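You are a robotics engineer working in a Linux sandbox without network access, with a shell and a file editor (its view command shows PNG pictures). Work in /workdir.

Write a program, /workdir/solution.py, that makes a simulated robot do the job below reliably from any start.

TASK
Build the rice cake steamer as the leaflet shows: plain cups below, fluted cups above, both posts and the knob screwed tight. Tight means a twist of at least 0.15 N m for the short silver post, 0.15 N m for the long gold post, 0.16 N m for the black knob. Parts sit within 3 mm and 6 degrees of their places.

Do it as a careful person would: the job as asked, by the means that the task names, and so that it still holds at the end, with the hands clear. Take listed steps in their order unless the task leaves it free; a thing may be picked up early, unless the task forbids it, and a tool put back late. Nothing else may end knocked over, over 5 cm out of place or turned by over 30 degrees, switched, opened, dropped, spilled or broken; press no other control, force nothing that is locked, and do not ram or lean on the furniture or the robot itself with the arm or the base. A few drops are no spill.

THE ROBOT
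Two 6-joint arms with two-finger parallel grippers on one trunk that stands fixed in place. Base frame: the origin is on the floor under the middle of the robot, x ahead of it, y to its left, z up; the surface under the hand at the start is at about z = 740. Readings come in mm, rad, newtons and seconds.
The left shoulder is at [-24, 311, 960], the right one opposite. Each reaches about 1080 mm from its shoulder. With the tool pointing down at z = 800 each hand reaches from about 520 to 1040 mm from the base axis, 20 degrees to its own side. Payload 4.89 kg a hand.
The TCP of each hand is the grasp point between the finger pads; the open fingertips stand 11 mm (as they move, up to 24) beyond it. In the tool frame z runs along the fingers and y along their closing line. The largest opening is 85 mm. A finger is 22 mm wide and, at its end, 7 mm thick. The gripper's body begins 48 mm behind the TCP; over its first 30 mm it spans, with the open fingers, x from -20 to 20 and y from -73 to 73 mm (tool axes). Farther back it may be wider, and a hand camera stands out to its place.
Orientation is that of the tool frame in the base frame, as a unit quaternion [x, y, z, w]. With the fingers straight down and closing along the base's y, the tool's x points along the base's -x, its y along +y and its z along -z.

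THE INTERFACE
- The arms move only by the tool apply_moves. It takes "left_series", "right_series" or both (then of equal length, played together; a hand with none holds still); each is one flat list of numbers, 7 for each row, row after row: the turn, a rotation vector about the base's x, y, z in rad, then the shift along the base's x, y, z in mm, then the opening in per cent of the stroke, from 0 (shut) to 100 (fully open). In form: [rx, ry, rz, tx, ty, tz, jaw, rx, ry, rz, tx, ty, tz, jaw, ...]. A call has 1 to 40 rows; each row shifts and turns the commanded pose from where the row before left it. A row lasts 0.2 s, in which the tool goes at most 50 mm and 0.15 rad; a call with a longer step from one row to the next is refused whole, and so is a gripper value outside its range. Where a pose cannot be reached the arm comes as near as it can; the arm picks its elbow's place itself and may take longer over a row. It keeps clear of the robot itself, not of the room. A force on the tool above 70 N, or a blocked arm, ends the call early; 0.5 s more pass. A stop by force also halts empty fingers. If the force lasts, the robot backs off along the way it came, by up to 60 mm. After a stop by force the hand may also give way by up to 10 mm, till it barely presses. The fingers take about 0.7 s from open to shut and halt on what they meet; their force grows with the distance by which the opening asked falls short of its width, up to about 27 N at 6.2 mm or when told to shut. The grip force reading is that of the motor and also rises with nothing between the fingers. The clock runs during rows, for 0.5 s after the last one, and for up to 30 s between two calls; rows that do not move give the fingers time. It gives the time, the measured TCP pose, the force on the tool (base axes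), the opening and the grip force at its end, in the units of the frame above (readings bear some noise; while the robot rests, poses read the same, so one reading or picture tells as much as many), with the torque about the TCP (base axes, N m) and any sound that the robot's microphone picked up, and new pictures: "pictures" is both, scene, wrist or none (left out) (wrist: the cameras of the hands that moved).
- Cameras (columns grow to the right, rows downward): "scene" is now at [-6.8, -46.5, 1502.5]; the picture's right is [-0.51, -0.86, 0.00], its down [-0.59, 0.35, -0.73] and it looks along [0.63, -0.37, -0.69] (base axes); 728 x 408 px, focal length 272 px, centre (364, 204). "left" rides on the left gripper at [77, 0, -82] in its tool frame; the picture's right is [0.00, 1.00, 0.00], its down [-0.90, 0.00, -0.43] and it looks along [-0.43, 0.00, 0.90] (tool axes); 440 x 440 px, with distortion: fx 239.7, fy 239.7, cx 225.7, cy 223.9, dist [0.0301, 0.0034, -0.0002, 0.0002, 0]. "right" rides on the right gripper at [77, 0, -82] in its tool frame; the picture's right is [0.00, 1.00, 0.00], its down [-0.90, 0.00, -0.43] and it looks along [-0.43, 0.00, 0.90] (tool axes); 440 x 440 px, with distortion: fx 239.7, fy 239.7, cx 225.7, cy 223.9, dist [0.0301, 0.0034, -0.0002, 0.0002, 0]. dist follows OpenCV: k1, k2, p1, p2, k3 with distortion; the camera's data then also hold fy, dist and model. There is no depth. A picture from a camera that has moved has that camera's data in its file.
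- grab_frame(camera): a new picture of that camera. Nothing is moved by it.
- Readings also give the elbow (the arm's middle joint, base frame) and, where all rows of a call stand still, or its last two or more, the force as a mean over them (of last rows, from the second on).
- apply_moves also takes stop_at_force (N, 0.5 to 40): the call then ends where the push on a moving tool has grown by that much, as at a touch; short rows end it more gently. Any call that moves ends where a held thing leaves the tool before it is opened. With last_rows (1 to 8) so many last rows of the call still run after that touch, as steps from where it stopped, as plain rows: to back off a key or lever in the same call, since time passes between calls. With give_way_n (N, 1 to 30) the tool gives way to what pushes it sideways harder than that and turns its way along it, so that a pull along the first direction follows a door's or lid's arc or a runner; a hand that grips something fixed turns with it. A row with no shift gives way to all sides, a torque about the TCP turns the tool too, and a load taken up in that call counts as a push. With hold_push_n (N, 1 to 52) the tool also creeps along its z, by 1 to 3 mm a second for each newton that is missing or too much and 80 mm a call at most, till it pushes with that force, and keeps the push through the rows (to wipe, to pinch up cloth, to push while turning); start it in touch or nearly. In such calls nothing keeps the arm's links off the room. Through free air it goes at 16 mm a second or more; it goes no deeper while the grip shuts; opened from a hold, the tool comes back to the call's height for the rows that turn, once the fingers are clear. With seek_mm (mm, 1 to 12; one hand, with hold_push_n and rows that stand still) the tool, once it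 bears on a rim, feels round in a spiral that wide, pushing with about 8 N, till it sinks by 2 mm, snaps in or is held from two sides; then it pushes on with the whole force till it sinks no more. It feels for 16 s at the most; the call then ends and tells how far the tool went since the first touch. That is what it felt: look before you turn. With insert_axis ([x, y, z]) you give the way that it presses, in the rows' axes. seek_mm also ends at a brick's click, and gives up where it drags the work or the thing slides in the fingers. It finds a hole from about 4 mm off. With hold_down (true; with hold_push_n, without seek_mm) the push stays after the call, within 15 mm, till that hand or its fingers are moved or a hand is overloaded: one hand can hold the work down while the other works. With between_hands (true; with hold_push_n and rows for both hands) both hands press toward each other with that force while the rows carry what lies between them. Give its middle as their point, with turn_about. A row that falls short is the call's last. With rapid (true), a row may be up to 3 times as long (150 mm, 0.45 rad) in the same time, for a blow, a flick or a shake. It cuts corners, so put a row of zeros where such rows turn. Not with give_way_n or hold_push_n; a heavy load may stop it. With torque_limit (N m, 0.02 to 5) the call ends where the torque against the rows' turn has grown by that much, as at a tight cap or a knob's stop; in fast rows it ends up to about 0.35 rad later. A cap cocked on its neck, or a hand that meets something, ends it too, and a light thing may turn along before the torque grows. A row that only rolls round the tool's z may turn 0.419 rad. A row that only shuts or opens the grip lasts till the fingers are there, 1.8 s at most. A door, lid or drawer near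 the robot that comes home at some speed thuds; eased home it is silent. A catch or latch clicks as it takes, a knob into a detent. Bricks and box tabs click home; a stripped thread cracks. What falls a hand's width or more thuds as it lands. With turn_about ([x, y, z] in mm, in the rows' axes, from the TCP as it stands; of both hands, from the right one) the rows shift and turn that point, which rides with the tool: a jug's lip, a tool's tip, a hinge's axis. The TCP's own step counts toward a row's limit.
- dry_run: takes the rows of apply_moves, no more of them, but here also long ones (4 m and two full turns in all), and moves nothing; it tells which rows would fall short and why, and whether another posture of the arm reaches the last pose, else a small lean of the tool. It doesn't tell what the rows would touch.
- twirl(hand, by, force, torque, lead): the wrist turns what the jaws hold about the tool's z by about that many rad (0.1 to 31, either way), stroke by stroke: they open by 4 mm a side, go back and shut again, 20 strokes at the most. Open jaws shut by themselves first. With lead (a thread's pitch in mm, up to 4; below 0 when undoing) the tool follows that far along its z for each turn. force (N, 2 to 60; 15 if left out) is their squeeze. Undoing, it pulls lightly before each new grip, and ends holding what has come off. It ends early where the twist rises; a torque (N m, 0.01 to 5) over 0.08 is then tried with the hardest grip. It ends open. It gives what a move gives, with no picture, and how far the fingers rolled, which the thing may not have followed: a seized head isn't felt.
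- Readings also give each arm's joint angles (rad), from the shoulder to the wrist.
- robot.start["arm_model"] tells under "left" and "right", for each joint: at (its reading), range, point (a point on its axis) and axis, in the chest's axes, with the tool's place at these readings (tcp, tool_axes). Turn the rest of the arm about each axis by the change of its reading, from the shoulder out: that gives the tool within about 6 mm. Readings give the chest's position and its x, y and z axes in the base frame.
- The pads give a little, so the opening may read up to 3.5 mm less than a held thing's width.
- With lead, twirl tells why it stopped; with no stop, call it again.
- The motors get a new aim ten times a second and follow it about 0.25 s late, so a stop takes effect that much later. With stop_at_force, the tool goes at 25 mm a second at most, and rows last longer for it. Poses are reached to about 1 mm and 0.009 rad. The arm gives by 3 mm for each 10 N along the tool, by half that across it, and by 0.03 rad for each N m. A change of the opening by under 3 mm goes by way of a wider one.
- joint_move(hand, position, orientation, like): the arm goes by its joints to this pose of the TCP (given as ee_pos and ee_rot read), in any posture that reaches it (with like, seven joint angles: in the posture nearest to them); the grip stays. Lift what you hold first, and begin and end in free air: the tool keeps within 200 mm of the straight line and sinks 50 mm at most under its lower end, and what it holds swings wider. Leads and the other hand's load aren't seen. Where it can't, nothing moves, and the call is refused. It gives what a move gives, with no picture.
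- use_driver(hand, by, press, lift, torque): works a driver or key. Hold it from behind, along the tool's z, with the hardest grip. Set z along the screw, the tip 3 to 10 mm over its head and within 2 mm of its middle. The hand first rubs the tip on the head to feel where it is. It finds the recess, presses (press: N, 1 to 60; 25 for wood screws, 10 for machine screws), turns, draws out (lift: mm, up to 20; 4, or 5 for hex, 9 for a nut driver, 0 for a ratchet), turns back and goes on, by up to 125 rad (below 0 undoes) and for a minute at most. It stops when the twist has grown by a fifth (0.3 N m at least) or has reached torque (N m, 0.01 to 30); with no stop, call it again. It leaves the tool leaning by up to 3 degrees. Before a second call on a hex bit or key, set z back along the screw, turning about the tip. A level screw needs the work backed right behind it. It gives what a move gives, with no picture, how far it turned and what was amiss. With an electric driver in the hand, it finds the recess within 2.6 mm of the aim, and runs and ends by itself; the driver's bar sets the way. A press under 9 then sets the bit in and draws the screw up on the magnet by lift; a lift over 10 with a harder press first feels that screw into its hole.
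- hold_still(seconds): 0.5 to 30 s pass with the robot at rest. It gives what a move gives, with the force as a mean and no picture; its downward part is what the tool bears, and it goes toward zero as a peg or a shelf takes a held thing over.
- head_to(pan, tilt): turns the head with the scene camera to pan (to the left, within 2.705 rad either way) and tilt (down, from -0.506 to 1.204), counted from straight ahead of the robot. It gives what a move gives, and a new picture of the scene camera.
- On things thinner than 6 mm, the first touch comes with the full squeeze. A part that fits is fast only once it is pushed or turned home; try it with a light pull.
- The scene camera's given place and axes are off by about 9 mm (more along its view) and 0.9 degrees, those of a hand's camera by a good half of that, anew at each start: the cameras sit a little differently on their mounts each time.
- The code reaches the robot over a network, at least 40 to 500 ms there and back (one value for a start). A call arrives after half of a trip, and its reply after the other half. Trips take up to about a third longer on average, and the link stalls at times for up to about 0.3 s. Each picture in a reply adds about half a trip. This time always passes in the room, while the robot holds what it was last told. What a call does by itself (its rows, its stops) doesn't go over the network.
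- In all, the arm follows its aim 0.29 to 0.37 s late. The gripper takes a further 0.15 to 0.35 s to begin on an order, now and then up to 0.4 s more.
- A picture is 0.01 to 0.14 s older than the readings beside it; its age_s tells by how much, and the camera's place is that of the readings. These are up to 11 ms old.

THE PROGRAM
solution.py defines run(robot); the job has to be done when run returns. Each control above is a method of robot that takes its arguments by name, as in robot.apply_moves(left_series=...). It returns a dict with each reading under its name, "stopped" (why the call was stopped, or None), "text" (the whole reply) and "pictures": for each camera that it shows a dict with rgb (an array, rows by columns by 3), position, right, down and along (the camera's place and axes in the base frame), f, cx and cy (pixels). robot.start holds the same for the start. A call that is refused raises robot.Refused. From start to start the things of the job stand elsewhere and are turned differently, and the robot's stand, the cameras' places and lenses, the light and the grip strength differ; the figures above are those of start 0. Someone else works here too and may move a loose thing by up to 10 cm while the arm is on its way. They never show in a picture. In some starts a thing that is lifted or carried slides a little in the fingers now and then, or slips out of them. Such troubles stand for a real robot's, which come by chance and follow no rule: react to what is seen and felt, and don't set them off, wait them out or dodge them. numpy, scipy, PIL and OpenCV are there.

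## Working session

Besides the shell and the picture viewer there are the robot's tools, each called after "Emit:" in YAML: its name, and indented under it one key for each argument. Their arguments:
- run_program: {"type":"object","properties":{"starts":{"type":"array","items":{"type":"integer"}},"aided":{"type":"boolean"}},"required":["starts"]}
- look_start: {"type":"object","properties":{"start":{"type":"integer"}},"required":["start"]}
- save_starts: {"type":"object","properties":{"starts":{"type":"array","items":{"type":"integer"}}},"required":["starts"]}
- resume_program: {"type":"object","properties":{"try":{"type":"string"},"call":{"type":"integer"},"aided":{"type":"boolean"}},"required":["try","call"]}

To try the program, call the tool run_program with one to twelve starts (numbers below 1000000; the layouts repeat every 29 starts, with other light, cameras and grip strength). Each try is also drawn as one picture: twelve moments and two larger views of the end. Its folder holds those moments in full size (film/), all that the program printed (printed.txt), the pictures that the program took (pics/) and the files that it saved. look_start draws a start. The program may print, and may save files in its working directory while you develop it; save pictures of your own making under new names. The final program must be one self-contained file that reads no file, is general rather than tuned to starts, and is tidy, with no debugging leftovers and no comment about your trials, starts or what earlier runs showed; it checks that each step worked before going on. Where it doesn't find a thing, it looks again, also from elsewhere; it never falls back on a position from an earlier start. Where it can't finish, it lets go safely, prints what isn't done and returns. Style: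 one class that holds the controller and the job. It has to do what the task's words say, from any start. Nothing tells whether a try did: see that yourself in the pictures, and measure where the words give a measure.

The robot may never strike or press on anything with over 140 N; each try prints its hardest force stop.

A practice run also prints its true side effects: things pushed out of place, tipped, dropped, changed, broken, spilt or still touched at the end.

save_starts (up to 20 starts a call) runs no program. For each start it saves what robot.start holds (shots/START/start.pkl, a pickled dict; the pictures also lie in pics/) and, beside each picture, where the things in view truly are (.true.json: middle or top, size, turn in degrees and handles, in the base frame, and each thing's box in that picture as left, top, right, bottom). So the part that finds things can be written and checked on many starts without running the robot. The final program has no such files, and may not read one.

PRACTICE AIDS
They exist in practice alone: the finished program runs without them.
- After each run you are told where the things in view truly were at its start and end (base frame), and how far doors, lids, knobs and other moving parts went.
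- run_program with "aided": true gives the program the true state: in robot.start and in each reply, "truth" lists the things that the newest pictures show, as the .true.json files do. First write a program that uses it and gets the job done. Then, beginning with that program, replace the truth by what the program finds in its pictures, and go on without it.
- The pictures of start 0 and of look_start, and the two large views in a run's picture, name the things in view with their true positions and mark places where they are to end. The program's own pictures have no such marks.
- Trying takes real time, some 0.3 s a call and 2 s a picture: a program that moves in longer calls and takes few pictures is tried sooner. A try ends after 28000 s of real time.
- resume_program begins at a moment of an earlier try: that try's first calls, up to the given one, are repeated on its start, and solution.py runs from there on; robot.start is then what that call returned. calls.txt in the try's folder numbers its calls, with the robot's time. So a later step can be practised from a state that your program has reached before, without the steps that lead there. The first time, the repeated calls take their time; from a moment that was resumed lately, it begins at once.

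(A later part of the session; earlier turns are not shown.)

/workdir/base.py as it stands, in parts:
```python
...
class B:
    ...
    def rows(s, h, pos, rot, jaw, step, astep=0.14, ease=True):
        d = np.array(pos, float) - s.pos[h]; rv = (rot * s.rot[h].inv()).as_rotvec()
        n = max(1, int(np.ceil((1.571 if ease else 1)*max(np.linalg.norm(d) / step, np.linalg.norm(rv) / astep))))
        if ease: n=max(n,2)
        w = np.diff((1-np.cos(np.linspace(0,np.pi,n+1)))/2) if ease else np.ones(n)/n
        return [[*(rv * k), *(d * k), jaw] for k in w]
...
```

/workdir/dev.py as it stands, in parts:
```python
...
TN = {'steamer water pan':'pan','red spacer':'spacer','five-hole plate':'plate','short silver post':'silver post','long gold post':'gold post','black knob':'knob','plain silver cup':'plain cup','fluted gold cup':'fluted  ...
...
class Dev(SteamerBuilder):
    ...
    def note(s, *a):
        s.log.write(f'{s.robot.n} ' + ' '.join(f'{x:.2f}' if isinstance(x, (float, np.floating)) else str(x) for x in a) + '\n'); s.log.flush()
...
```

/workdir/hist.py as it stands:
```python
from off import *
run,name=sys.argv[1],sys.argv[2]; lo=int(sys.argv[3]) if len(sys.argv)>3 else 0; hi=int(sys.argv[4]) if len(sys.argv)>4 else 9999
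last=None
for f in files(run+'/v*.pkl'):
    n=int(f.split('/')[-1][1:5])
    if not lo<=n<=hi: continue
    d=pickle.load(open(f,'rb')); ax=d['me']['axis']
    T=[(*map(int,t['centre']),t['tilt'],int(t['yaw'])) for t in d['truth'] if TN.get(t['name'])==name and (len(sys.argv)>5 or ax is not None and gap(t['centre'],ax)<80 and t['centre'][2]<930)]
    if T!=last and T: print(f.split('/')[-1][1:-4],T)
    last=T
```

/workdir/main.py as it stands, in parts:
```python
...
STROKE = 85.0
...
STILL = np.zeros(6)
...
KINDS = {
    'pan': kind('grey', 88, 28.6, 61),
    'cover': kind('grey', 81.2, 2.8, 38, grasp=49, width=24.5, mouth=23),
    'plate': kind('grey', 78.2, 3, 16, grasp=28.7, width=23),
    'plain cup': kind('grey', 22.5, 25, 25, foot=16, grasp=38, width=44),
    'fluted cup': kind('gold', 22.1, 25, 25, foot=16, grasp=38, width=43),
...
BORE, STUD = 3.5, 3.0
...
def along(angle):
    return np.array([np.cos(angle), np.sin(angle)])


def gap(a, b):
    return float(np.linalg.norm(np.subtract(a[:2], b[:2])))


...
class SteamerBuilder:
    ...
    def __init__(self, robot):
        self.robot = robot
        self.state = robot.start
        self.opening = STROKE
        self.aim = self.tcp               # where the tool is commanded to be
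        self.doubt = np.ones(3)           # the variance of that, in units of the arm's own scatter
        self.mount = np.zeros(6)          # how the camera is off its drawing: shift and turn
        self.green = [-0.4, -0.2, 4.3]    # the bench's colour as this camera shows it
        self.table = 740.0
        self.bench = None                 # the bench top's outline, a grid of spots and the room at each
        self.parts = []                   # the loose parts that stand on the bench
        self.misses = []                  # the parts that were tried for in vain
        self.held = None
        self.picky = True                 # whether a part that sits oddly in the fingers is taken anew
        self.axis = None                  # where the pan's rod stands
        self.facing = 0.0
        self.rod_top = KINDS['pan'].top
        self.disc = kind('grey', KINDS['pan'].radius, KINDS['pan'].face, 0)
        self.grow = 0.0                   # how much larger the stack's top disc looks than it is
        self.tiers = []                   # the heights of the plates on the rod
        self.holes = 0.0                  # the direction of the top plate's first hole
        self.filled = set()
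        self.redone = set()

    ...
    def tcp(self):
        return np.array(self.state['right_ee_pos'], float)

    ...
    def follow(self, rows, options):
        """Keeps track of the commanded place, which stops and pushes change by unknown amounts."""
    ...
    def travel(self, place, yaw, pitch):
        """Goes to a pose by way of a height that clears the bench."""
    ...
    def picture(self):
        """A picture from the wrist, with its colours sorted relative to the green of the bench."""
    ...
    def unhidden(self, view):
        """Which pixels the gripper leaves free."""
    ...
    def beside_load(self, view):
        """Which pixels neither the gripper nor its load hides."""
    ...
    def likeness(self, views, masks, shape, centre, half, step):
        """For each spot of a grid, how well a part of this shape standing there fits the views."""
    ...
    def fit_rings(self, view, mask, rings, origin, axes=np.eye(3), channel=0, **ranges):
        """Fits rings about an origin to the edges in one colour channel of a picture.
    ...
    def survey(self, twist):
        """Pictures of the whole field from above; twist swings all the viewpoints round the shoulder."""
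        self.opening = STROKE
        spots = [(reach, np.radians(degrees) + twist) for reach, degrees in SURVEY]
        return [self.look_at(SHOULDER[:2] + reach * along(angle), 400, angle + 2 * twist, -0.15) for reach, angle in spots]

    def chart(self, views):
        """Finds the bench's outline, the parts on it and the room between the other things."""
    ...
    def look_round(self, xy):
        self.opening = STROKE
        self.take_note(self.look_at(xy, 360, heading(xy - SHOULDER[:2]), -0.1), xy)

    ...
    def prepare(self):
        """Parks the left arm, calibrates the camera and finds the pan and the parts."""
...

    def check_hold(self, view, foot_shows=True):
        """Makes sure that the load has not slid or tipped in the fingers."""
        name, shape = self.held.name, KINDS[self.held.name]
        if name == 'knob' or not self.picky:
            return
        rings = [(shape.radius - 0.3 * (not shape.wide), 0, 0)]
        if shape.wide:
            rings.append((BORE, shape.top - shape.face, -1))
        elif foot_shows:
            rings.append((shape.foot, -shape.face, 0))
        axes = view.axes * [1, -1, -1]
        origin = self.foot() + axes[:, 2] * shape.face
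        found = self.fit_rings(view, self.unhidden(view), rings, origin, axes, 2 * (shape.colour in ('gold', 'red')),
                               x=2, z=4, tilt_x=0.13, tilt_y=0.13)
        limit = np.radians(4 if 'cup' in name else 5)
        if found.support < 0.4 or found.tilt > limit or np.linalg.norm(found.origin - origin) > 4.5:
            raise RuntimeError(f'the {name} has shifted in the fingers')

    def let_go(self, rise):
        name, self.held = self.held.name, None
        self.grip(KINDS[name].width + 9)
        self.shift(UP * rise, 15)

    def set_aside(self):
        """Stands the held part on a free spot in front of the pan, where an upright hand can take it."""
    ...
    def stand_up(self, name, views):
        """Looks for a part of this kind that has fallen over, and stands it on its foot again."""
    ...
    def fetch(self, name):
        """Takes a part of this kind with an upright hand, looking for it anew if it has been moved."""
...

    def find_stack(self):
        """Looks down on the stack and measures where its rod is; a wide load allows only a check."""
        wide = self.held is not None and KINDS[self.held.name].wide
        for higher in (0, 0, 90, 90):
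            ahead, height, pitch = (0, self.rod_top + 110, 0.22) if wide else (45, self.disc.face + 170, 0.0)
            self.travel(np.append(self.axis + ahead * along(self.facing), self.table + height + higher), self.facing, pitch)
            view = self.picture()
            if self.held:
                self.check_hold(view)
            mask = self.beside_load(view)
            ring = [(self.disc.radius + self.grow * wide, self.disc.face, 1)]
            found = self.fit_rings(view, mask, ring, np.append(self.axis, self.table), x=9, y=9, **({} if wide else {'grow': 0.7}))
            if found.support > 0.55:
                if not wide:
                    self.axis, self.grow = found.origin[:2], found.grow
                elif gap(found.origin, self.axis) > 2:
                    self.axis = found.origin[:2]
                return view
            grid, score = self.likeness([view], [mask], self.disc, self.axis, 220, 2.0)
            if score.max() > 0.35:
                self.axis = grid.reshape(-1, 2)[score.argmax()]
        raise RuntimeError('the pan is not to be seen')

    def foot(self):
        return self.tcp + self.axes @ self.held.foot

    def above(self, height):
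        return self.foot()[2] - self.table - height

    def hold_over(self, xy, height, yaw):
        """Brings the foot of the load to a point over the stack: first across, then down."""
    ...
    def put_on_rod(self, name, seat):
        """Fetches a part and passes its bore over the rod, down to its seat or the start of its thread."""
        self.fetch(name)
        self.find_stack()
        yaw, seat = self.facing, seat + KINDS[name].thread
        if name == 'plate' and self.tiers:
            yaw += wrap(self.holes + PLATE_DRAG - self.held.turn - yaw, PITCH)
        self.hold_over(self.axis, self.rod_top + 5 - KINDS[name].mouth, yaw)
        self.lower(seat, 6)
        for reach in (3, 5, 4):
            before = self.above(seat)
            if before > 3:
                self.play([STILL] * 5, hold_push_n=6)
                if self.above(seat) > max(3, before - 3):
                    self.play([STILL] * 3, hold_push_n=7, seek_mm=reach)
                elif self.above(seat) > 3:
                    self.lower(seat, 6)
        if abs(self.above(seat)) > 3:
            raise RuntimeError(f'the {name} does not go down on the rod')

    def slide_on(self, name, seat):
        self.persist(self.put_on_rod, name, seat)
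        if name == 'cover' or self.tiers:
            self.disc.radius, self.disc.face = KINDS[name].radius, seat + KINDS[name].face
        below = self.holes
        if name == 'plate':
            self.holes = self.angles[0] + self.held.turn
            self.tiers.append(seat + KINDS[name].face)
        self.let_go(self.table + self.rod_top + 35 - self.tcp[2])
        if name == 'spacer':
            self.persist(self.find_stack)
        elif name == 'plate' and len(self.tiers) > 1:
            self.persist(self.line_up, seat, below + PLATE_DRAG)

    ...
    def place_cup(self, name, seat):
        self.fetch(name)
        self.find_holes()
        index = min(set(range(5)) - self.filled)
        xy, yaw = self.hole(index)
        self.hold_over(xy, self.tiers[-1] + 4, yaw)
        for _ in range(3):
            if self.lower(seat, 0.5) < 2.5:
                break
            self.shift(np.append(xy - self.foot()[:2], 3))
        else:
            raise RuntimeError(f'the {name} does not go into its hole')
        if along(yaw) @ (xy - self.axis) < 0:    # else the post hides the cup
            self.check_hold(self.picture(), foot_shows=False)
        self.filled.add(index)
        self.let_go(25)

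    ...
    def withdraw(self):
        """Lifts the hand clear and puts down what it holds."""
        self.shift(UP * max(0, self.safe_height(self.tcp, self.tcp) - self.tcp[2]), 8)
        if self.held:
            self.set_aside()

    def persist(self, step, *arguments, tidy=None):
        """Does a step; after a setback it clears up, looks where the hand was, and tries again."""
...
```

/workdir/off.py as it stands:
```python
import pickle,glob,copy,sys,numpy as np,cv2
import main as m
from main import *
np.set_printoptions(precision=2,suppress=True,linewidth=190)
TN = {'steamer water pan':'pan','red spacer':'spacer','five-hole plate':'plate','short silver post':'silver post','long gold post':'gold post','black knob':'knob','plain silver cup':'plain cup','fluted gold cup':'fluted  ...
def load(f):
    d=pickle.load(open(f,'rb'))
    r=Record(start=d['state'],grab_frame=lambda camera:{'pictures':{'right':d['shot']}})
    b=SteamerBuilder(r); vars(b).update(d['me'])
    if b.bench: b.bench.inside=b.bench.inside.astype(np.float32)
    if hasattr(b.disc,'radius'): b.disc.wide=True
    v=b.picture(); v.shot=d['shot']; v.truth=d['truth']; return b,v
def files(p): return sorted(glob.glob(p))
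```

```bash
cd /workdir && python3 - <<'E'
s=open('main.py').read()
def rep(a,b):
    global s
    assert s.count(a)==1,a
    s=s.replace(a,b)
old=s[s.index("    def check_hold("):s.index("    def let_go(")]
rep(old,'''    def check_hold(self, view, seated=False):
        """Makes sure that the load has not slid or tipped in the fingers."""
        name, shape = self.held.name, KINDS[self.held.name]
        if name == 'knob' or not self.picky:
            return
        rings = [(shape.radius - 0.3 * (not shape.wide), 0, 0)]
        if shape.wide:
            rings.append((BORE, shape.top - shape.face, -1))
        elif not seated:
            rings.append((shape.foot, -shape.face, 0))
        axes = view.axes * [1, -1, -1]
        origin = self.foot() + axes[:, 2] * shape.face
        channel = 1 if seated else 2 * (shape.colour in ('gold', 'red'))
        found = self.fit_rings(view, self.unhidden(view), rings, origin, axes, channel, x=2, z=4, tilt_x=0.13, tilt_y=0.13)
        slid = not seated and np.linalg.norm(found.origin - origin) > 4.5
        if slid or found.support < 0.4 or found.tilt > np.radians(4 if 'cup' in name else 5):
            raise RuntimeError(f'the {name} has shifted in the fingers')

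''')
rep("self.check_hold(self.picture(), foot_shows=False)","self.check_hold(self.picture(), seated=True)")
old=s[s.index("    def find_stack("):s.index("    def foot(")]
rep(old,'''    def find_stack(self):
        """Looks down on the stack and measures where its rod is."""
        for higher in (0, 0, 90, 90):
            place = np.append(self.axis + 45 * along(self.facing), self.table + self.disc.face + 170 + higher)
            self.travel(place, self.facing, 0.0)
            view = self.picture()
            if self.held:
                self.check_hold(view)
            mask = self.beside_load(view)
            found = self.fit_rings(view, mask, [(self.disc.radius, self.disc.face, 1)], np.append(self.axis, self.table),
                                   x=9, y=9, grow=0.7)
            if found.support > 0.6:
                self.axis = found.origin[:2]
                return view
            grid, score = self.likeness([view], [mask], self.disc, self.axis, 220, 2.0)
            if score.max() > 0.35:
                self.axis = grid.reshape(-1, 2)[score.argmax()]
        raise RuntimeError('the pan is not to be seen')

    def confirm_stack(self):
        """Makes sure that the pan is still in its place, by the bit of its rim that a wide load leaves in view."""
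        self.travel(np.append(self.axis, self.table + self.rod_top + 110), self.facing, 0.22)
        view, pan = self.picture(), KINDS['pan']
        self.check_hold(view)
        found = self.fit_rings(view, self.beside_load(view), [(pan.radius, pan.face, 1)], np.append(self.axis, self.table),
                               x=2, y=2)
        if self.picky and (found.support < 0.6 or gap(found.origin, self.axis) > 3):
            raise RuntimeError('the pan has been moved')

''')
rep("""        self.fetch(name)
        self.find_stack()
""","""        wide = KINDS[name].wide
        if wide:
            self.find_stack()
        self.fetch(name)
        if wide:
            self.confirm_stack()
        else:
            self.find_stack()
""")
rep("""        if name == 'spacer':
            self.persist(self.find_stack)
        elif name == 'plate' and""","""        if name == 'plate' and""")
rep("""        self.grow = 0.0                   # how much larger the stack's top disc looks than it is
""","")
open('main.py','w').write(s)
E
python3 hist.py runs/021_start9 plate 50 72 all | cut -c1-150; grep -hE '^ *#(5[5-9]|6[0-3]) ' runs/021_start9/log.txt | cut -c1-110; python3 hist.py runs/016_start9 plate 255 280 all | cut -c1-150; grep -hE '^ *#(26[0-3]) ' runs/016_start9/log.txt | cut -c1-210; python3 hist.py runs/021_start6 'plain cup' 120 130 all | cut -c1-250
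```

```text
0051_find_stack [(891, -374, 748, 0, -138), (820, -180, 748, 0, 127)]
0060_withdraw [(891, -374, 748, 0, -138), (804, -288, 770, 17, 122)]
0072_find_stack [(751, -505, 890, 17, -146), (798, -264, 748, 0, 140)]
  #55 t=120.5 shift<pick rows=6 {'stop_at_force': 5} p=[820.5, -180.0, 767.4] F=[-0.2, 0.4, -0.3] Tz=0.05 w=39
  #57 t=122.0 grip<pick rows=1  p=[820.5, -179.9, 767.4] F=[-1.2, -1.0, 2.9] Tz=0.02 w=22.2 g=43.4 q7=0.731 
  #58 t=123.2 shift<pick rows=3  p=[818.8, -180.1, 780.5] F=[-0.1, 0.4, -0.5] Tz=-0.03 w=22.2 g=43.6 q7=0.731 
  #59 t=126.4 move<travel rows=16  p=[762.2, -434.5, 900.1] F=[0.1, -0.3, -0.3] Tz=0.02 w=0.0 g=32.6 q7=0.394 
  #61 t=127.5 shift<withdraw rows=2  p=[762.5, -433.1, 900.1] F=[0.4, -0.9, 0.1] Tz=-0.01 w=0.0 g=32.6 q7=0.39
  #62 t=130.0 move<travel rows=9  p=[815.0, -434.4, 1011.2] F=[0.5, -0.4, -0.2] Tz=0.01 w=84.8 g=0.0 q7=-0.168
0257_pick [(891, -374, 748, 0, -138), (757, -505, 780, 0, 121)]
0259_pick [(890, -374, 748, 0, -138), (757, -505, 780, 0, 121)]
0263_persist [(890, -372, 748, 0, -146), (757, -505, 780, 0, 121)]
  #260 t=432.9 shift<pick rows=3  p=[890.1, -372.9, 780.0] F=[0.0, -0.1, -1.2] Tz=-0.02 w=23.1 g=43.9 q7=0.485 
  #261 t=435.1 move<travel rows=12  p=[848.8, -414.2, 912.5] F=[0.9, -0.4, -1.6] Tz=0.0 w=0.0 g=35.7 q7=0.436 ['stopped in row 9 (right hand): the held thing left the tool; the commanded pose is now the measure
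  #262 t=436.2 shift<persist rows=2  p=[848.9, -411.7, 916.6] F=[0.3, 0.0, -0.1] Tz=0.02 w=0.0 g=35.3 q7=0.438 
0121_pick [(650, -284, 753, 0, 148), (561, -387, 753, 0, 141), (479, -450, 753, 0, 170), (403, -527, 753, 0, 165)]
0128_find_stack [(650, -284, 753, 0, 148), (561, -387, 753, 0, 141), (479, -450, 753, 0, 170), (811, -501, 917, 7, 164), (818, -448, 773, 1, -28)]
```

```bash
cd /workdir && cat > exp3.py <<'E'

class Exp(Dev):
    drop = None
    def play(s, rows, **k):
        if s.drop is None or not s.held or len(rows) < 6: return super().play(rows, **k)
        n = int(len(rows) * s.drop); s.drop = None; jaw = 100 * (s.held.width + 8) / STROKE
        s.state = s.robot.apply_moves(right_series=[float(v) for i, r in enumerate(rows[:n + 5]) for v in (*r, jaw if i >= n else 0)])
        s.follow(rows[:n + 5], {}); return super().play([STILL])
    def where(s, name):
        s.picture(); return [(*map(int, t['centre']), round(t['tilt'])) for t in s.robot.truth if TN.get(t['name']) == name and (t['tilt'] > 3 or 'cup' not in name)]
    def build(s):
        s.prepare(); rng = np.random.default_rng(int(abs(s.axis[0]) * 100))
        for name in ['plain cup', 'silver post', 'fluted cup', 'knob', 'gold post', 'plain cup', 'fluted cup', 'spacer']:
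            s.rod_top = 111 if name[0] in 'p' else 170 if name[0] in 'fk' else 61
            try:
                s.fetch(name); s.drop = rng.uniform(0.2, 0.42); t0 = s.state['clock']
                try: s.find_stack()
                except RuntimeError as e: pass
                s.rod_top = 61; spot = s.tcp[:2]; s.withdraw(); s.look_round(spot); w = s.where(name)
                s.note('DROPPED', name, w)
                if 'cup' in name:
                    if not w: print(name, 'upright'); continue
                    views = s.survey(0.0); s.chart(views); s.stand_up(name, views); s.look_round(s.tcp[:2])
                    print(name, w, '->', s.where(name))
                else:
                    s.fetch(name); s.find_stack(); s.set_aside(); print(name, w, 'OK %.0f s' % (s.state['clock'] - t0))
            except (RuntimeError, LookupError) as e:
                print(name, w, 'FAIL', e); s.withdraw()
def run(robot):
    d = Exp(robot)
    try: d.build()
    except Exception: print(traceback.format_exc()[-900:])
E
cat main.py dev.py exp3.py > solution.py
```

```text
(no output)
```

Emit:
run_program:
  starts: [8,12]
  aided: true

```text
start 8: the program ran to its end; ended at 696 s after 302 calls; force stops 0; side effects: st cup04 on the floor; picture: runs/022_start8/film.png
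truly, at the start (base frame, mm): steamer water pan middle [772.0, -472.0, 770.0], turned -141.0 degrees; red spacer middle [677.0, -371.0, 752.0], turned 67.0 degrees; five-hole plate middle [933.0, -346.0, 748.0], turned -135.0 degrees; plain silver cup middle [737.0, -279.0, 753.0], turned -41.0 degrees; plain silver cup middle [572.0, -371.0, 753.0], turned -178.0 degrees; plain silver cup middle [451.0, -742.0, 753.0], turned 69.0 degrees; plain silver cup middle [419.0, -525.0, 753.0], turned 174.0 degrees; plain silver cup middle [366.0, -578.0, 753.0], turned -173.0 degrees; five-hole plate middle [884.0, -156.0, 748.0], turned -110.0 degrees; fluted gold cup middle [608.0, -444.0, 753.0], turned 134.0 degrees; fluted gold cup middle [466.0, -462.0, 753.0], turned 164.0 degrees; fluted gold cup middle [525.0, -520.0, 753.0], turned 159.0 degrees; fluted gold cup middle [434.0, -618.0, 753.0], turned 66.0 degrees; fluted gold cup middle [347.0, -669.0, 753.0], turned -19.0 degrees; cone drip cover middle [634.0, -616.0, 759.0], turned 138.0 degrees; short silver post middle [679.0, -254.0, 771.0], turned 56.0 degrees
truly, at the end (base frame, mm): steamer water pan middle [775.0, -474.0, 770.0], turned -141.0 degrees; red spacer middle [806.0, -250.0, 752.0], turned -29.0 degrees; five-hole plate middle [933.0, -346.0, 748.0], turned -135.0 degrees; plain silver cup middle [737.0, -279.0, 753.0], turned -41.0 degrees; plain silver cup middle [553.0, -394.0, 758.0], turned -173.0 degrees; plain silver cup middle [451.0, -742.0, 753.0], turned 69.0 degrees; plain silver cup middle [470.0, -540.0, 18.0], turned -162.0 degrees; five-hole plate middle [884.0, -156.0, 748.0], turned -110.0 degrees; fluted gold cup middle [608.0, -444.0, 753.0], turned 134.0 degrees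; fluted gold cup middle [466.0, -462.0, 753.0], turned 164.0 degrees; fluted gold cup middle [437.0, -618.0, 753.0], turned 67.0 degrees; fluted gold cup middle [437.0, -619.0, 771.0], turned -24.0 degrees; cone drip cover middle [634.0, -616.0, 759.0], turned 138.0 degrees; short silver post middle [808.0, -324.0, 771.0], turned 65.0 degrees; long gold post middle [669.0, -311.0, 776.0], turned 14.0 degrees; black knob middle [747.0, -196.0, 755.0], turned -73.0 degrees
plain cup [(471, -453, 18, 74)] -> [(470, -540, 18, 74)]
silver post [(694, -275, 771, 0)] OK 40 s
fluted cup upright
knob [] OK 71 s
gold post [] OK 39 s
plain cup [(553, -394, 758, 74), (470, -540, 18, 74)] -> [(553, -394, 758, 74), (470, -540, 18, 74)]
fluted cup [(437, -619, 771, 22)] -> [(437, -619, 771, 22)]
spacer [(688, -403, 749, 90)] OK 170 s

start 12: the program ran to its end; ended at 490 s after 254 calls; force stops 0; side effects: none; picture: runs/022_start12/film.png
truly, at the start (base frame, mm): steamer water pan middle [731.0, -521.0, 770.0], turned -134.0 degrees; red spacer middle [549.0, -423.0, 752.0], turned -172.0 degrees; five-hole plate middle [898.0, -382.0, 748.0], turned -135.0 degrees; plain silver cup middle [687.0, -266.0, 753.0], turned 142.0 degrees; plain silver cup middle [469.0, -454.0, 753.0], turned 139.0 degrees; plain silver cup middle [383.0, -564.0, 753.0], turned -129.0 degrees; plain silver cup middle [324.0, -707.0, 753.0], turned -8.0 degrees; plain silver cup middle [285.0, -636.0, 753.0], turned 47.0 degrees; five-hole plate middle [849.0, -191.0, 748.0], turned -110.0 degrees; fluted gold cup middle [641.0, -423.0, 753.0], turned 137.0 degrees; fluted gold cup middle [569.0, -489.0, 753.0], turned 156.0 degrees; fluted gold cup middle [506.0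, -554.0, 753.0], turned 158.0 degrees; fluted gold cup middle [449.0, -620.0, 753.0], turned 167.0 degrees; fluted gold cup middle [402.0, -767.0, 753.0], turned -162.0 degrees; cone drip cover middle [579.0, -683.0, 759.0], turned 132.0 degrees; short silver post middle [746.0, -312.0, 771.0], turned 155.0 degrees
truly, at the end (base frame, mm): steamer water pan middle [731.0, -521.0, 770.0], turned -134.0 degrees; red spacer middle [752.0, -308.0, 752.0], turned -128.0 degrees; five-hole plate middle [898.0, -382.0, 748.0], turned -135.0 degrees; plain silver cup middle [687.0, -266.0, 753.0], turned 142.0 degrees; plain silver cup middle [469.0, -454.0, 753.0], turned 139.0 degrees; plain silver cup middle [317.0, -713.0, 753.0], turned -10.0 degrees; plain silver cup middle [342.0, -656.0, 753.0], turned -85.0 degrees; five-hole plate middle [849.0, -191.0, 748.0], turned -110.0 degrees; fluted gold cup middle [641.0, -423.0, 753.0], turned 137.0 degrees; fluted gold cup middle [569.0, -489.0, 753.0], turned 156.0 degrees; fluted gold cup middle [453.0, -671.0, 753.0], turned -90.0 degrees; fluted gold cup middle [402.0, -767.0, 753.0], turned -162.0 degrees; cone drip cover middle [579.0, -683.0, 759.0], turned 132.0 degrees; short silver post middle [768.0, -376.0, 771.0], turned -170.0 degrees; long gold post middle [588.0, -557.0, 776.0], turned -97.0 degrees; black knob middle [704.0, -368.0, 752.0], turned 22.0 degrees
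truly, parts that move: mailer left inner wall turns from 90 (shut) to 0 (open) degrees: -0 at the start, -0 to -0 on the way, -0 at the end
plain cup [(342, -662, 753, 180)] -> [(342, -659, 753, 180)]
silver post [(749, -330, 771, 0)] OK 32 s
fluted cup [(429, -637, 758, 74)] -> []
knob [(582, -391, 752, 0)] OK 30 s
gold post [(650, -354, 776, 0)] OK 32 s
plain cup [(342, -659, 753, 180)] -> [(342, -656, 753, 180)]
fluted cup upright
spacer [(552, -423, 752, 0)] OK 31 s
```

```bash
cd /workdir && ls && wc -l main.py dev.py exp3.py && sed -n 1,420p main.py
```

```text
base.py
cal.py
circ.py
col.py
collect.py
crops.py
dev.py
exp1.py
exp2.py
exp3.py
hist.py
lay.py
main.py
main_v1.py
mont.py
mounts.pkl
off.py
ov.py
pics
runs
short.sh
shots
show.py
solution.py
start0
tcal.py
tchart.py
tcups.py
tdet.py
thand.py
tsc.py
tsc2.py
tseat.py
twide.py
verify.py
vis.py
vt.py
 1134 main.py
   75 dev.py
   32 exp3.py
 1241 total
"""Builds the rice cake steamer with the right arm and its wrist camera.

Lengths are in mm, angles in rad. Heights of parts count from their own foot, heights in the
stack from the bench top.
"""
from types import SimpleNamespace as Record

import cv2
import numpy as np
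from scipy.ndimage import map_coordinates, maximum_filter
from scipy.optimize import least_squares
from scipy.spatial.transform import Rotation

# The robot.
SHOULDER = np.array([60.0, -420.0, 960.0])
LEFT_REST = np.array([450.0, 300.0, 1080.0])
LENS_PLACE = np.array([77.0, 0.0, -81.5])
LENS_AXES = Rotation.from_matrix([[0, -0.903, -0.4297], [1, 0, 0], [0, -0.4297, 0.903]]).as_matrix()
STROKE = 85.0
FULL_STRETCH = 800.0
ROLL_RANGE = 2.85
UP = np.array([0.0, 0.0, 1.0])
STILL = np.zeros(6)

# The part of the bench that is searched, and the spots (reach, bearing in degrees) looked at for it.
FIELD_CENTRE, FIELD_HALF = SHOULDER[:2] + [620, -40], 500
SURVEY = ((420, -40), (450, 0), (700, -35), (720, -8), (700, 20), (930, 10))
SURE = 0.8    # the likeness above which a part counts as recognised


def kind(colour, radius, face, top, foot=0.0, grasp=0.0, width=0.0, mouth=0.0, thread=0.0, facets=0):
    """A sort of part: the radius and height of its widest face, its full height, the radius of its
    foot, the tool's height and opening when it is held, the height at which its bore begins, the
    length of its thread (one turn a mm) and the number of flats round it."""
    return Record(colour=colour, radius=radius, face=face, top=top, foot=foot, grasp=grasp, width=width,
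                  mouth=mouth, thread=thread, facets=facets, wide=radius > 30)


KINDS = {
    'pan': kind('grey', 88, 28.6, 61),
    'cover': kind('grey', 81.2, 2.8, 38, grasp=49, width=24.5, mouth=23),
    'plate': kind('grey', 78.2, 3, 16, grasp=28.7, width=23),
    'plain cup': kind('grey', 22.5, 25, 25, foot=16, grasp=38, width=44),
    'fluted cup': kind('gold', 22.1, 25, 25, foot=16, grasp=38, width=43),
    'knob': kind('dark', 15, 18, 24, foot=15, grasp=29, width=31, thread=6, facets=8),
    'gold post': kind('gold', 11, 44, 72, foot=10, grasp=40, width=21.5, thread=4, facets=12),
    'silver post': kind('bright', 11, 34, 63, foot=10, grasp=32, width=21.5, thread=4, facets=12),
    'spacer': kind('red', 10, 24, 24, foot=10, grasp=30, width=19),
}
LOOSE = [name for name in KINDS if name != 'pan']
BORE, STUD = 3.5, 3.0
PITCH = 2 * np.pi / 5
HOLE_CIRCLE, HOLE_RADIUS = 52.0, 19.1
DOTS = np.array([r * np.exp(1j * PITCH * (k + 0.5)) for r in (24, 60, 69) for k in range(5)])
CUP_SINK = 12.5
PLATE_DRAG = 0.115   # tightening the gold post and the knob takes the upper plate along by this angle
TWIST = 0.23         # N m: what is asked, and a margin for the noise of the reading

# The leaflet: each part with the height at which its foot ends up.
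STEPS = (('spacer', 8), ('plate', 32), ('silver post', 48), ('plain cup', 22.5), ('plate', 82),
         ('gold post', 98), ('fluted cup', 72.5), ('cover', 120), ('knob', 158))


def ramp(value, low, high):
    return np.clip((value - low) / (high - low), 0, 1)


def wrap(angle, period=2 * np.pi):
    return (angle + period / 2) % period - period / 2


def heading(vector):
    return float(np.arctan2(vector[1], vector[0]))


def along(angle):
    return np.array([np.cos(angle), np.sin(angle)])


def gap(a, b):
    return float(np.linalg.norm(np.subtract(a[:2], b[:2])))


def attitude(yaw, pitch):
    """Tool axes: fingers down, the camera looking towards yaw, the tips swung forward by pitch."""
    return Rotation.from_euler('ZY', [yaw, np.pi - pitch]).as_matrix()


def stretch(place, yaw, pitch):
    """How far upper arm and forearm must span for this pose of the tool."""
    fingers = attitude(yaw, pitch)[:, 2]
    wrist = place - 242 * fingers - SHOULDER
    swing = heading(wrist) - np.arcsin(min(1.0, 127 / np.hypot(*wrist[:2])))
    across = np.append(along(swing + np.pi / 2), 0)
    link = np.cross(fingers, across)
    return np.linalg.norm(wrist - 127 * across - 100 * link / np.linalg.norm(link))


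def within_reach(place, yaw, pitch):
    """The place itself, or the nearest one towards the shoulder that the arm can reach."""
    inward = np.append(along(heading(SHOULDER - place)), 0)
    for _ in range(2):
        place = place + inward * max(0.0, stretch(place, yaw, pitch) - FULL_STRETCH - 4)
    return place


def tip_length(opening):
    return float(np.interp(opening, [30, 45, 85], [24, 22, 11]))


def annulus(inner, outer, step):
    n = int(outer / step) + 1
    r = np.hypot(*np.mgrid[-n:n + 1, -n:n + 1]) * step
    weights = ramp(r, outer + step / 2, outer - step / 2)
    return weights * ramp(r, inner - step / 2, inner + step / 2) if inner > 0 else weights


def local_mean(image, seen, weights, least=0.55):
    """The weighted mean of an image round each cell, over those cells that were seen."""
    weights = (weights / weights.sum()).astype(np.float32)
    total, cover = (cv2.filter2D(layer, -1, weights, borderType=cv2.BORDER_CONSTANT) for layer in (image, seen))
    return total / np.maximum(cover, least)


def circle(radius, height, count=72):
    return np.c_[radius * along(np.arange(count) * 2 * np.pi / count).T, np.full(count, height)]


def level_grid(centre, height, half, step):
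    ticks = np.arange(-half, half + step / 2, step)
    x, y = np.meshgrid(centre[0] + ticks, centre[1] + ticks)
    return np.stack([x, y, np.full_like(x, height)], -1)


def lying_pose(shape):
    """For a part on its side: the slope of its axis, and how far along the axis and how high
    above the bench it is gripped."""
    if shape.radius < 20:
        return 0.0, max(14.0, shape.face / 2), shape.radius
    slope = np.arctan2(shape.radius - shape.foot, shape.face)
    return slope, shape.face, shape.radius * np.cos(slope)


def lying_outline(shape, direction, step):
    """The outline from above of a part on its side, as a picture centred on where it is gripped."""
    slope, middle, _ = lying_pose(shape)
    axes = Rotation.from_euler('ZY', [direction, np.pi / 2 - slope]).as_matrix()
    pieces = [(circle(shape.foot, 0), circle(shape.radius, shape.face)),
              (circle(STUD, shape.face), circle(STUD, shape.top))]
    n = int((max(shape.top - middle, 30) + 10) / step)
    outline = np.zeros((2 * n + 1, 2 * n + 1), np.uint8)
    for piece in pieces:
        corners = ((np.vstack(piece) - middle * UP) @ axes.T)[:, :2] / step + n
        cv2.fillConvexPoly(outline, cv2.convexHull(np.round(16 * corners).astype(np.int32)), 1, shift=4)
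    return outline


class SteamerBuilder:
    """The controller of the arm and the job that it does.

    A step that goes wrong but can be tried again raises RuntimeError; a part that is not to be
    had raises LookupError.
    """

    def __init__(self, robot):
        self.robot = robot
        self.state = robot.start
        self.opening = STROKE
        self.aim = self.tcp               # where the tool is commanded to be
        self.doubt = np.ones(3)           # the variance of that, in units of the arm's own scatter
        self.mount = np.zeros(6)          # how the camera is off its drawing: shift and turn
        self.green = [-0.4, -0.2, 4.3]    # the bench's colour as this camera shows it
        self.table = 740.0
        self.bench = None                 # the bench top's outline, a grid of spots and the room at each
        self.parts = []                   # the loose parts that stand on the bench
        self.misses = []                  # the parts that were tried for in vain
        self.held = None
        self.picky = True                 # whether a part that sits oddly in the fingers is taken anew
        self.axis = None                  # where the pan's rod stands
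        self.facing = 0.0
        self.rod_top = KINDS['pan'].top
        self.disc = kind('grey', KINDS['pan'].radius, KINDS['pan'].face, 0)
        self.tiers = []                   # the heights of the plates on the rod
        self.holes = 0.0                  # the direction of the top plate's first hole
        self.filled = set()
        self.redone = set()

    # ------------------------------------------------------------------ motion

    @property
    def tcp(self):
        return np.array(self.state['right_ee_pos'], float)

    @property
    def axes(self):
        return Rotation.from_quat(self.state['right_ee_rot']).as_matrix()

    @property
    def angles(self):
        """Yaw, unwrapped by the joints, and pitch of the tool."""
        axes, joints = self.axes, self.state['right_joint angles']
        rough = joints[0] - joints[6]
        yaw = rough + wrap(heading(axes[:, 1]) - np.pi / 2 - rough)
        return yaw, float(np.arctan2(axes[:2, 2] @ along(yaw), -axes[2, 2]))

    def follow(self, rows, options):
        """Keeps track of the commanded place, which stops and pushes change by unknown amounts."""
        way, stopped = np.sum(rows, 0)[3:], self.state['stopped']
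        self.aim = self.aim + way
        error = self.tcp - self.aim
        if 'hold_push_n' in options:
            error[2] -= 0.3 * self.state['right_wrist_force'][2]
        if stopped and 'stop_at_force' in options and 'line' in stopped:
            unit = way / np.linalg.norm(way)
            self.aim, self.doubt = self.aim + unit * (unit @ error), np.maximum(self.doubt, np.abs(unit))
        elif not stopped and 'hold_push_n' in options and 'seek_mm' not in options:
            self.aim[2], self.doubt[2] = self.aim[2] + error[2], 1.0
        elif stopped or 'seek_mm' in options or np.linalg.norm(error) > 7:
            self.aim, self.doubt = self.aim + error, np.ones(3)
        elif way.any():
            self.doubt = self.doubt / (1 + self.doubt)
            self.aim = self.aim + self.doubt * error

    def play(self, rows, **options):
        """Runs rows of turn and shift with the present opening; returns why they stopped, if so."""
        jaw = 100 * self.opening / STROKE
        for first in range(0, len(rows), 40):
            batch = rows[first:first + 40]
            self.state = self.robot.apply_moves(right_series=[float(v) for row in batch for v in (*row, jaw)], **options)
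            self.follow(batch, options)
            if self.held and self.opening == 0 and self.state['right_width'] < self.held.width - 8:
                lost, self.held = self.held, None
                raise RuntimeError(f'the {lost.name} slipped out of the fingers')
            if self.state['stopped']:
                break
        return self.state['stopped']

    @staticmethod
    def leg(start, end):
        """Poses (x, y, z, yaw, pitch) from one to the other, eased in and out and kept within reach."""
        count = max(2, int(np.ceil(max(np.linalg.norm((end - start)[:3]) / 30, np.linalg.norm((end - start)[3:]) / 0.085))))
        while True:
            poses = start + np.outer(1 - np.cos(np.linspace(0, np.pi, count + 1)), end - start) / 2
            for pose in poses[1:]:
                pose[:3] = within_reach(pose[:3], *pose[3:])
            if np.linalg.norm(np.diff(poses[:, :3], axis=0), axis=1).max() < 49 or count > 150:
                return list(poses[1:])
            count += 2

    def move(self, *goals):
        """Goes through poses given as (place, yaw, pitch)."""
        poses = [np.append(self.aim, self.angles)]
        for place, yaw, pitch in goals:
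            poses += self.leg(poses[-1], np.append(within_reach(place, yaw, pitch), [yaw, pitch]))
        frames = Rotation.from_matrix([self.axes] + [attitude(*pose[3:]) for pose in poses[1:]])
        rows = np.c_[(frames[1:] * frames[:-1].inv()).as_rotvec(), np.diff(poses, axis=0)[:, :3]]
        if self.play([*rows, STILL]):
            raise RuntimeError(f'a move was stopped ({self.state["stopped"]})')
        if np.linalg.norm(self.tcp - poses[-1][:3]) > 10:
            raise RuntimeError('a move fell short')

    def shift(self, offset, step=25.0, **options):
        """Moves in a straight line without turning, by at most step a row."""
        count = max(1, int(np.ceil(np.linalg.norm(offset) / step)))
        return self.play([[0, 0, 0, *np.divide(offset, count)]] * count + [STILL], **options)

    def roll(self, angle, step, rise=0.0, **options):
        """Turns about the vertical, by at most step a row."""
        count = max(1, int(np.ceil(abs(angle) / step)))
        return self.play([[0, 0, angle / count, 0, 0, rise / count]] * count, **options)

    def grip(self, opening):
        self.opening = opening
        self.play([STILL])
        return self.state['right_width']

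    def safe_height(self, start, end):
        """The height of the tool at which it and its load pass over everything on this way."""
        hang = max(26.0, np.linalg.norm(self.held.foot)) if self.held else 26.0
        top = KINDS['gold post'].top
        if self.axis is not None:
            way = np.linspace(start[:2], end[:2], 40)
            if np.linalg.norm(way - self.axis, axis=1).min() < KINDS['pan'].radius + 100:
                top = max(top, self.rod_top)
        return self.table + top + hang + 18

    def travel(self, place, yaw, pitch):
        """Goes to a pose by way of a height that clears the bench."""
        height = self.safe_height(self.aim, place)
        goals = []
        if self.aim[2] < height - 3:
            goals.append((np.append(self.aim[:2], height), *self.angles))
        if place[2] < height - 3:
            goals.append((np.append(place[:2], height), yaw, pitch))
        self.move(*goals, (place, yaw, pitch))

    # ------------------------------------------------------------------ the camera

    def picture(self):
        """A picture from the wrist, with its colours sorted relative to the green of the bench."""
        shot = self.robot.grab_frame(camera='right')['pictures']['right']
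        view = Record(rgb=shot['rgb'].astype(np.float32), tcp=self.tcp, axes=self.axes,
                      focal=np.array([shot['f'], shot['fy']]), centre=np.array([shot['cx'], shot['cy']]),
                      dist=np.array(shot['dist']), opening=self.state['right_width'])
        red, light, blue = np.moveaxis(np.log(cv2.GaussianBlur(view.rgb, (0, 0), 0.7) + 6), -1, 0)
        red, blue = red - light, blue - light
        green = (red + blue < -0.25) & (red < -0.05) & (blue > -0.6) & (light > np.log(35))
        if green.sum() > 8000:
            self.green = [np.median(channel[green]) for channel in (red, blue, light)]
        red, blue, light = (a - b for a, b in zip((red, blue, light), self.green))
        colours = {'red': ramp(red + blue, 0.6, 1.0), 'gold': ramp(-blue, 0.2, 0.5) * ramp(red, 0.15, 0.35)}
        grey = ramp(red + blue, 0.1, 0.25) * (1 - colours['red']) * ramp(-blue, 0.3, 0.1)
        view.colours = dict(colours, grey=grey, bright=grey * ramp(light, -0.1, 0.2),
                            dark=grey * ramp(light, 0.15, -0.1),
                            bench=ramp(red + blue, 0.25, 0.1) * ramp(red, 0.3, 0.15))
        return view

    def camera(self, view, mount=None):
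        mount = self.mount if mount is None else mount
        return (view.tcp + view.axes @ (LENS_PLACE + mount[:3]),
                view.axes @ LENS_AXES @ Rotation.from_rotvec(mount[3:]).as_matrix())

    def project(self, view, points, mount=None):
        place, axes = self.camera(view, mount)
        seen = (points - place) @ axes
        x, y = np.moveaxis(np.clip(seen[..., :2] / np.maximum(seen[..., 2:], 1), -2, 2), -1, 0)
        k1, k2, p1, p2, k3 = view.dist
        r = x * x + y * y
        scale = 1 + r * (k1 + r * (k2 + r * k3))
        return np.stack([x * scale + 2 * p1 * x * y + p2 * (r + 2 * x * x),
                         y * scale + 2 * p2 * x * y + p1 * (r + 2 * y * y)], -1) * view.focal + view.centre

    def blank(self, mask, view, points):
        cv2.fillConvexPoly(mask, cv2.convexHull(np.round(self.project(view, points)).astype(np.int32)), 0)

    def unhidden(self, view):
        """Which pixels the gripper leaves free."""
        mask = np.ones(view.rgb.shape[:2], np.float32)
        half, tip = view.opening / 2, tip_length(view.opening)
        pad = [(12, half - 0.5, tip + 1), (12, half + 10, tip + 1), (12, half - 0.5, tip - 40), (15, half + 20, tip - 36)]
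        link = [(14, half, tip - 40), (20, half + 30, tip - 38), (22, 5, -70), (22, 76, -70)]
        body = [(40, 0, -60), (40, 45, -60), (40, 0, -70)]
        for piece in (pad, link, body):
            for side in (-1, 1):
                corners = np.array([(front * x, side * y, z) for x, y, z in piece for front in (-1, 1)])
                self.blank(mask, view, view.tcp + corners @ view.axes.T)
        return mask

    def beside_load(self, view):
        """Which pixels neither the gripper nor its load hides."""
        mask = self.unhidden(view)
        if self.held:
            shape = KINDS[self.held.name]
            outline = np.vstack([circle(shape.radius + 3, -z) for z in (0, shape.face)]) + self.held.foot
            self.blank(mask, view, view.tcp + outline @ view.axes.T)
        return mask

    def beside_stack(self, view):
        """Which pixels neither the gripper nor the steamer hides."""
        mask = self.unhidden(view)
        if self.axis is not None:
            rings = [circle(KINDS['pan'].radius + 1, KINDS['pan'].face), circle(8, self.rod_top + 3),
                     circle(self.disc.radius + 1, self.disc.face + 14)]
            self.blank(mask, view, np.vstack(rings) + np.append(self.axis, self.table))
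        return mask

    @staticmethod
    def sample(image, pixels):
        return cv2.remap(image, pixels.astype(np.float32), None, cv2.INTER_LINEAR)

    def look_at(self, xy, distance, yaw, pitch):
        """Takes a picture of a spot on the bench, leaning the hand out as far as the reach needs."""
        sight = LENS_PLACE + distance * np.array([-0.146, 0, 0.989])
        while True:
            place = np.append(xy, self.table) - attitude(yaw, pitch) @ sight
            if stretch(place, yaw, pitch) < FULL_STRETCH - 10 or pitch > 0.9:
                break
            pitch += 0.05
        self.travel(place, yaw, pitch)
        return self.picture()

    # ------------------------------------------------------------------ recognising parts

    def on_bench(self, points):
        """How far points lie inside the bench's outline."""
        if self.bench is None:
            return np.full(points.shape[:-1], np.inf)
        return self.sample(self.bench.inside, (points[..., :2] - FIELD_CENTRE + FIELD_HALF) / 4)

    def top_view(self, views, masks, colour, height, centre, half, step):
        """Merges views on a level grid: where they show this colour, and where nothing in the way."""
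        grid = level_grid(centre, self.table + height, half, step)
        alike, clear, weight = (np.zeros(grid.shape[:2], np.float32) for _ in range(3))
        for view, mask in zip(views, masks):
            lens, pixels = self.camera(view)[0], self.project(view, grid)
            behind = lens + (grid - lens) * (1 + height / (lens[2] - self.table - height))
            free = self.sample(mask, pixels) * (self.on_bench(behind) > 4)
            share = free * (300 / np.linalg.norm(grid - lens, axis=-1)) ** 4
            same, bench = (self.sample(view.colours[name], pixels) for name in (colour, 'bench'))
            alike += share * same
            clear = np.maximum(clear, free * np.maximum(bench, 0.4 * (1 - same)))
            weight += share
        return Record(xy=grid[..., :2], alike=alike / (weight + 1e-6), clear=clear.astype(np.float32),
                      seen=(weight > 1e-4).astype(np.float32), possible=self.on_bench(grid) > 8)

    def likeness(self, views, masks, shape, centre, half, step):
        """For each spot of a grid, how well a part of this shape standing there fits the views."""
        top = self.top_view(views, masks, shape.colour, shape.face, centre, half, step)

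        def mean(image, inner, outer):
            return local_mean(image, top.seen, annulus(inner, outer, step), 0.4 if shape.wide else 0.55)

        inner = shape.radius - 8 if shape.wide else 5 * (shape is KINDS['gold post'])
        solid = 0.8 if shape is KINDS['gold post'] else 1.0    # its stud hides some of its face
        halo = shape.radius + (4 if shape.colour == 'red' else 2)
        score = ramp(mean(top.alike, inner, shape.radius - 1.5), 0, solid) * mean(top.clear, halo, halo + 6)
        if shape is KINDS['plate']:
            score *= ramp(mean(top.clear, 42, 62), 0.15, 0.35)
        elif shape is KINDS['cover'] or shape is KINDS['pan']:
            score *= ramp(mean(top.clear, 42, 62), 0.3, 0.1)
```

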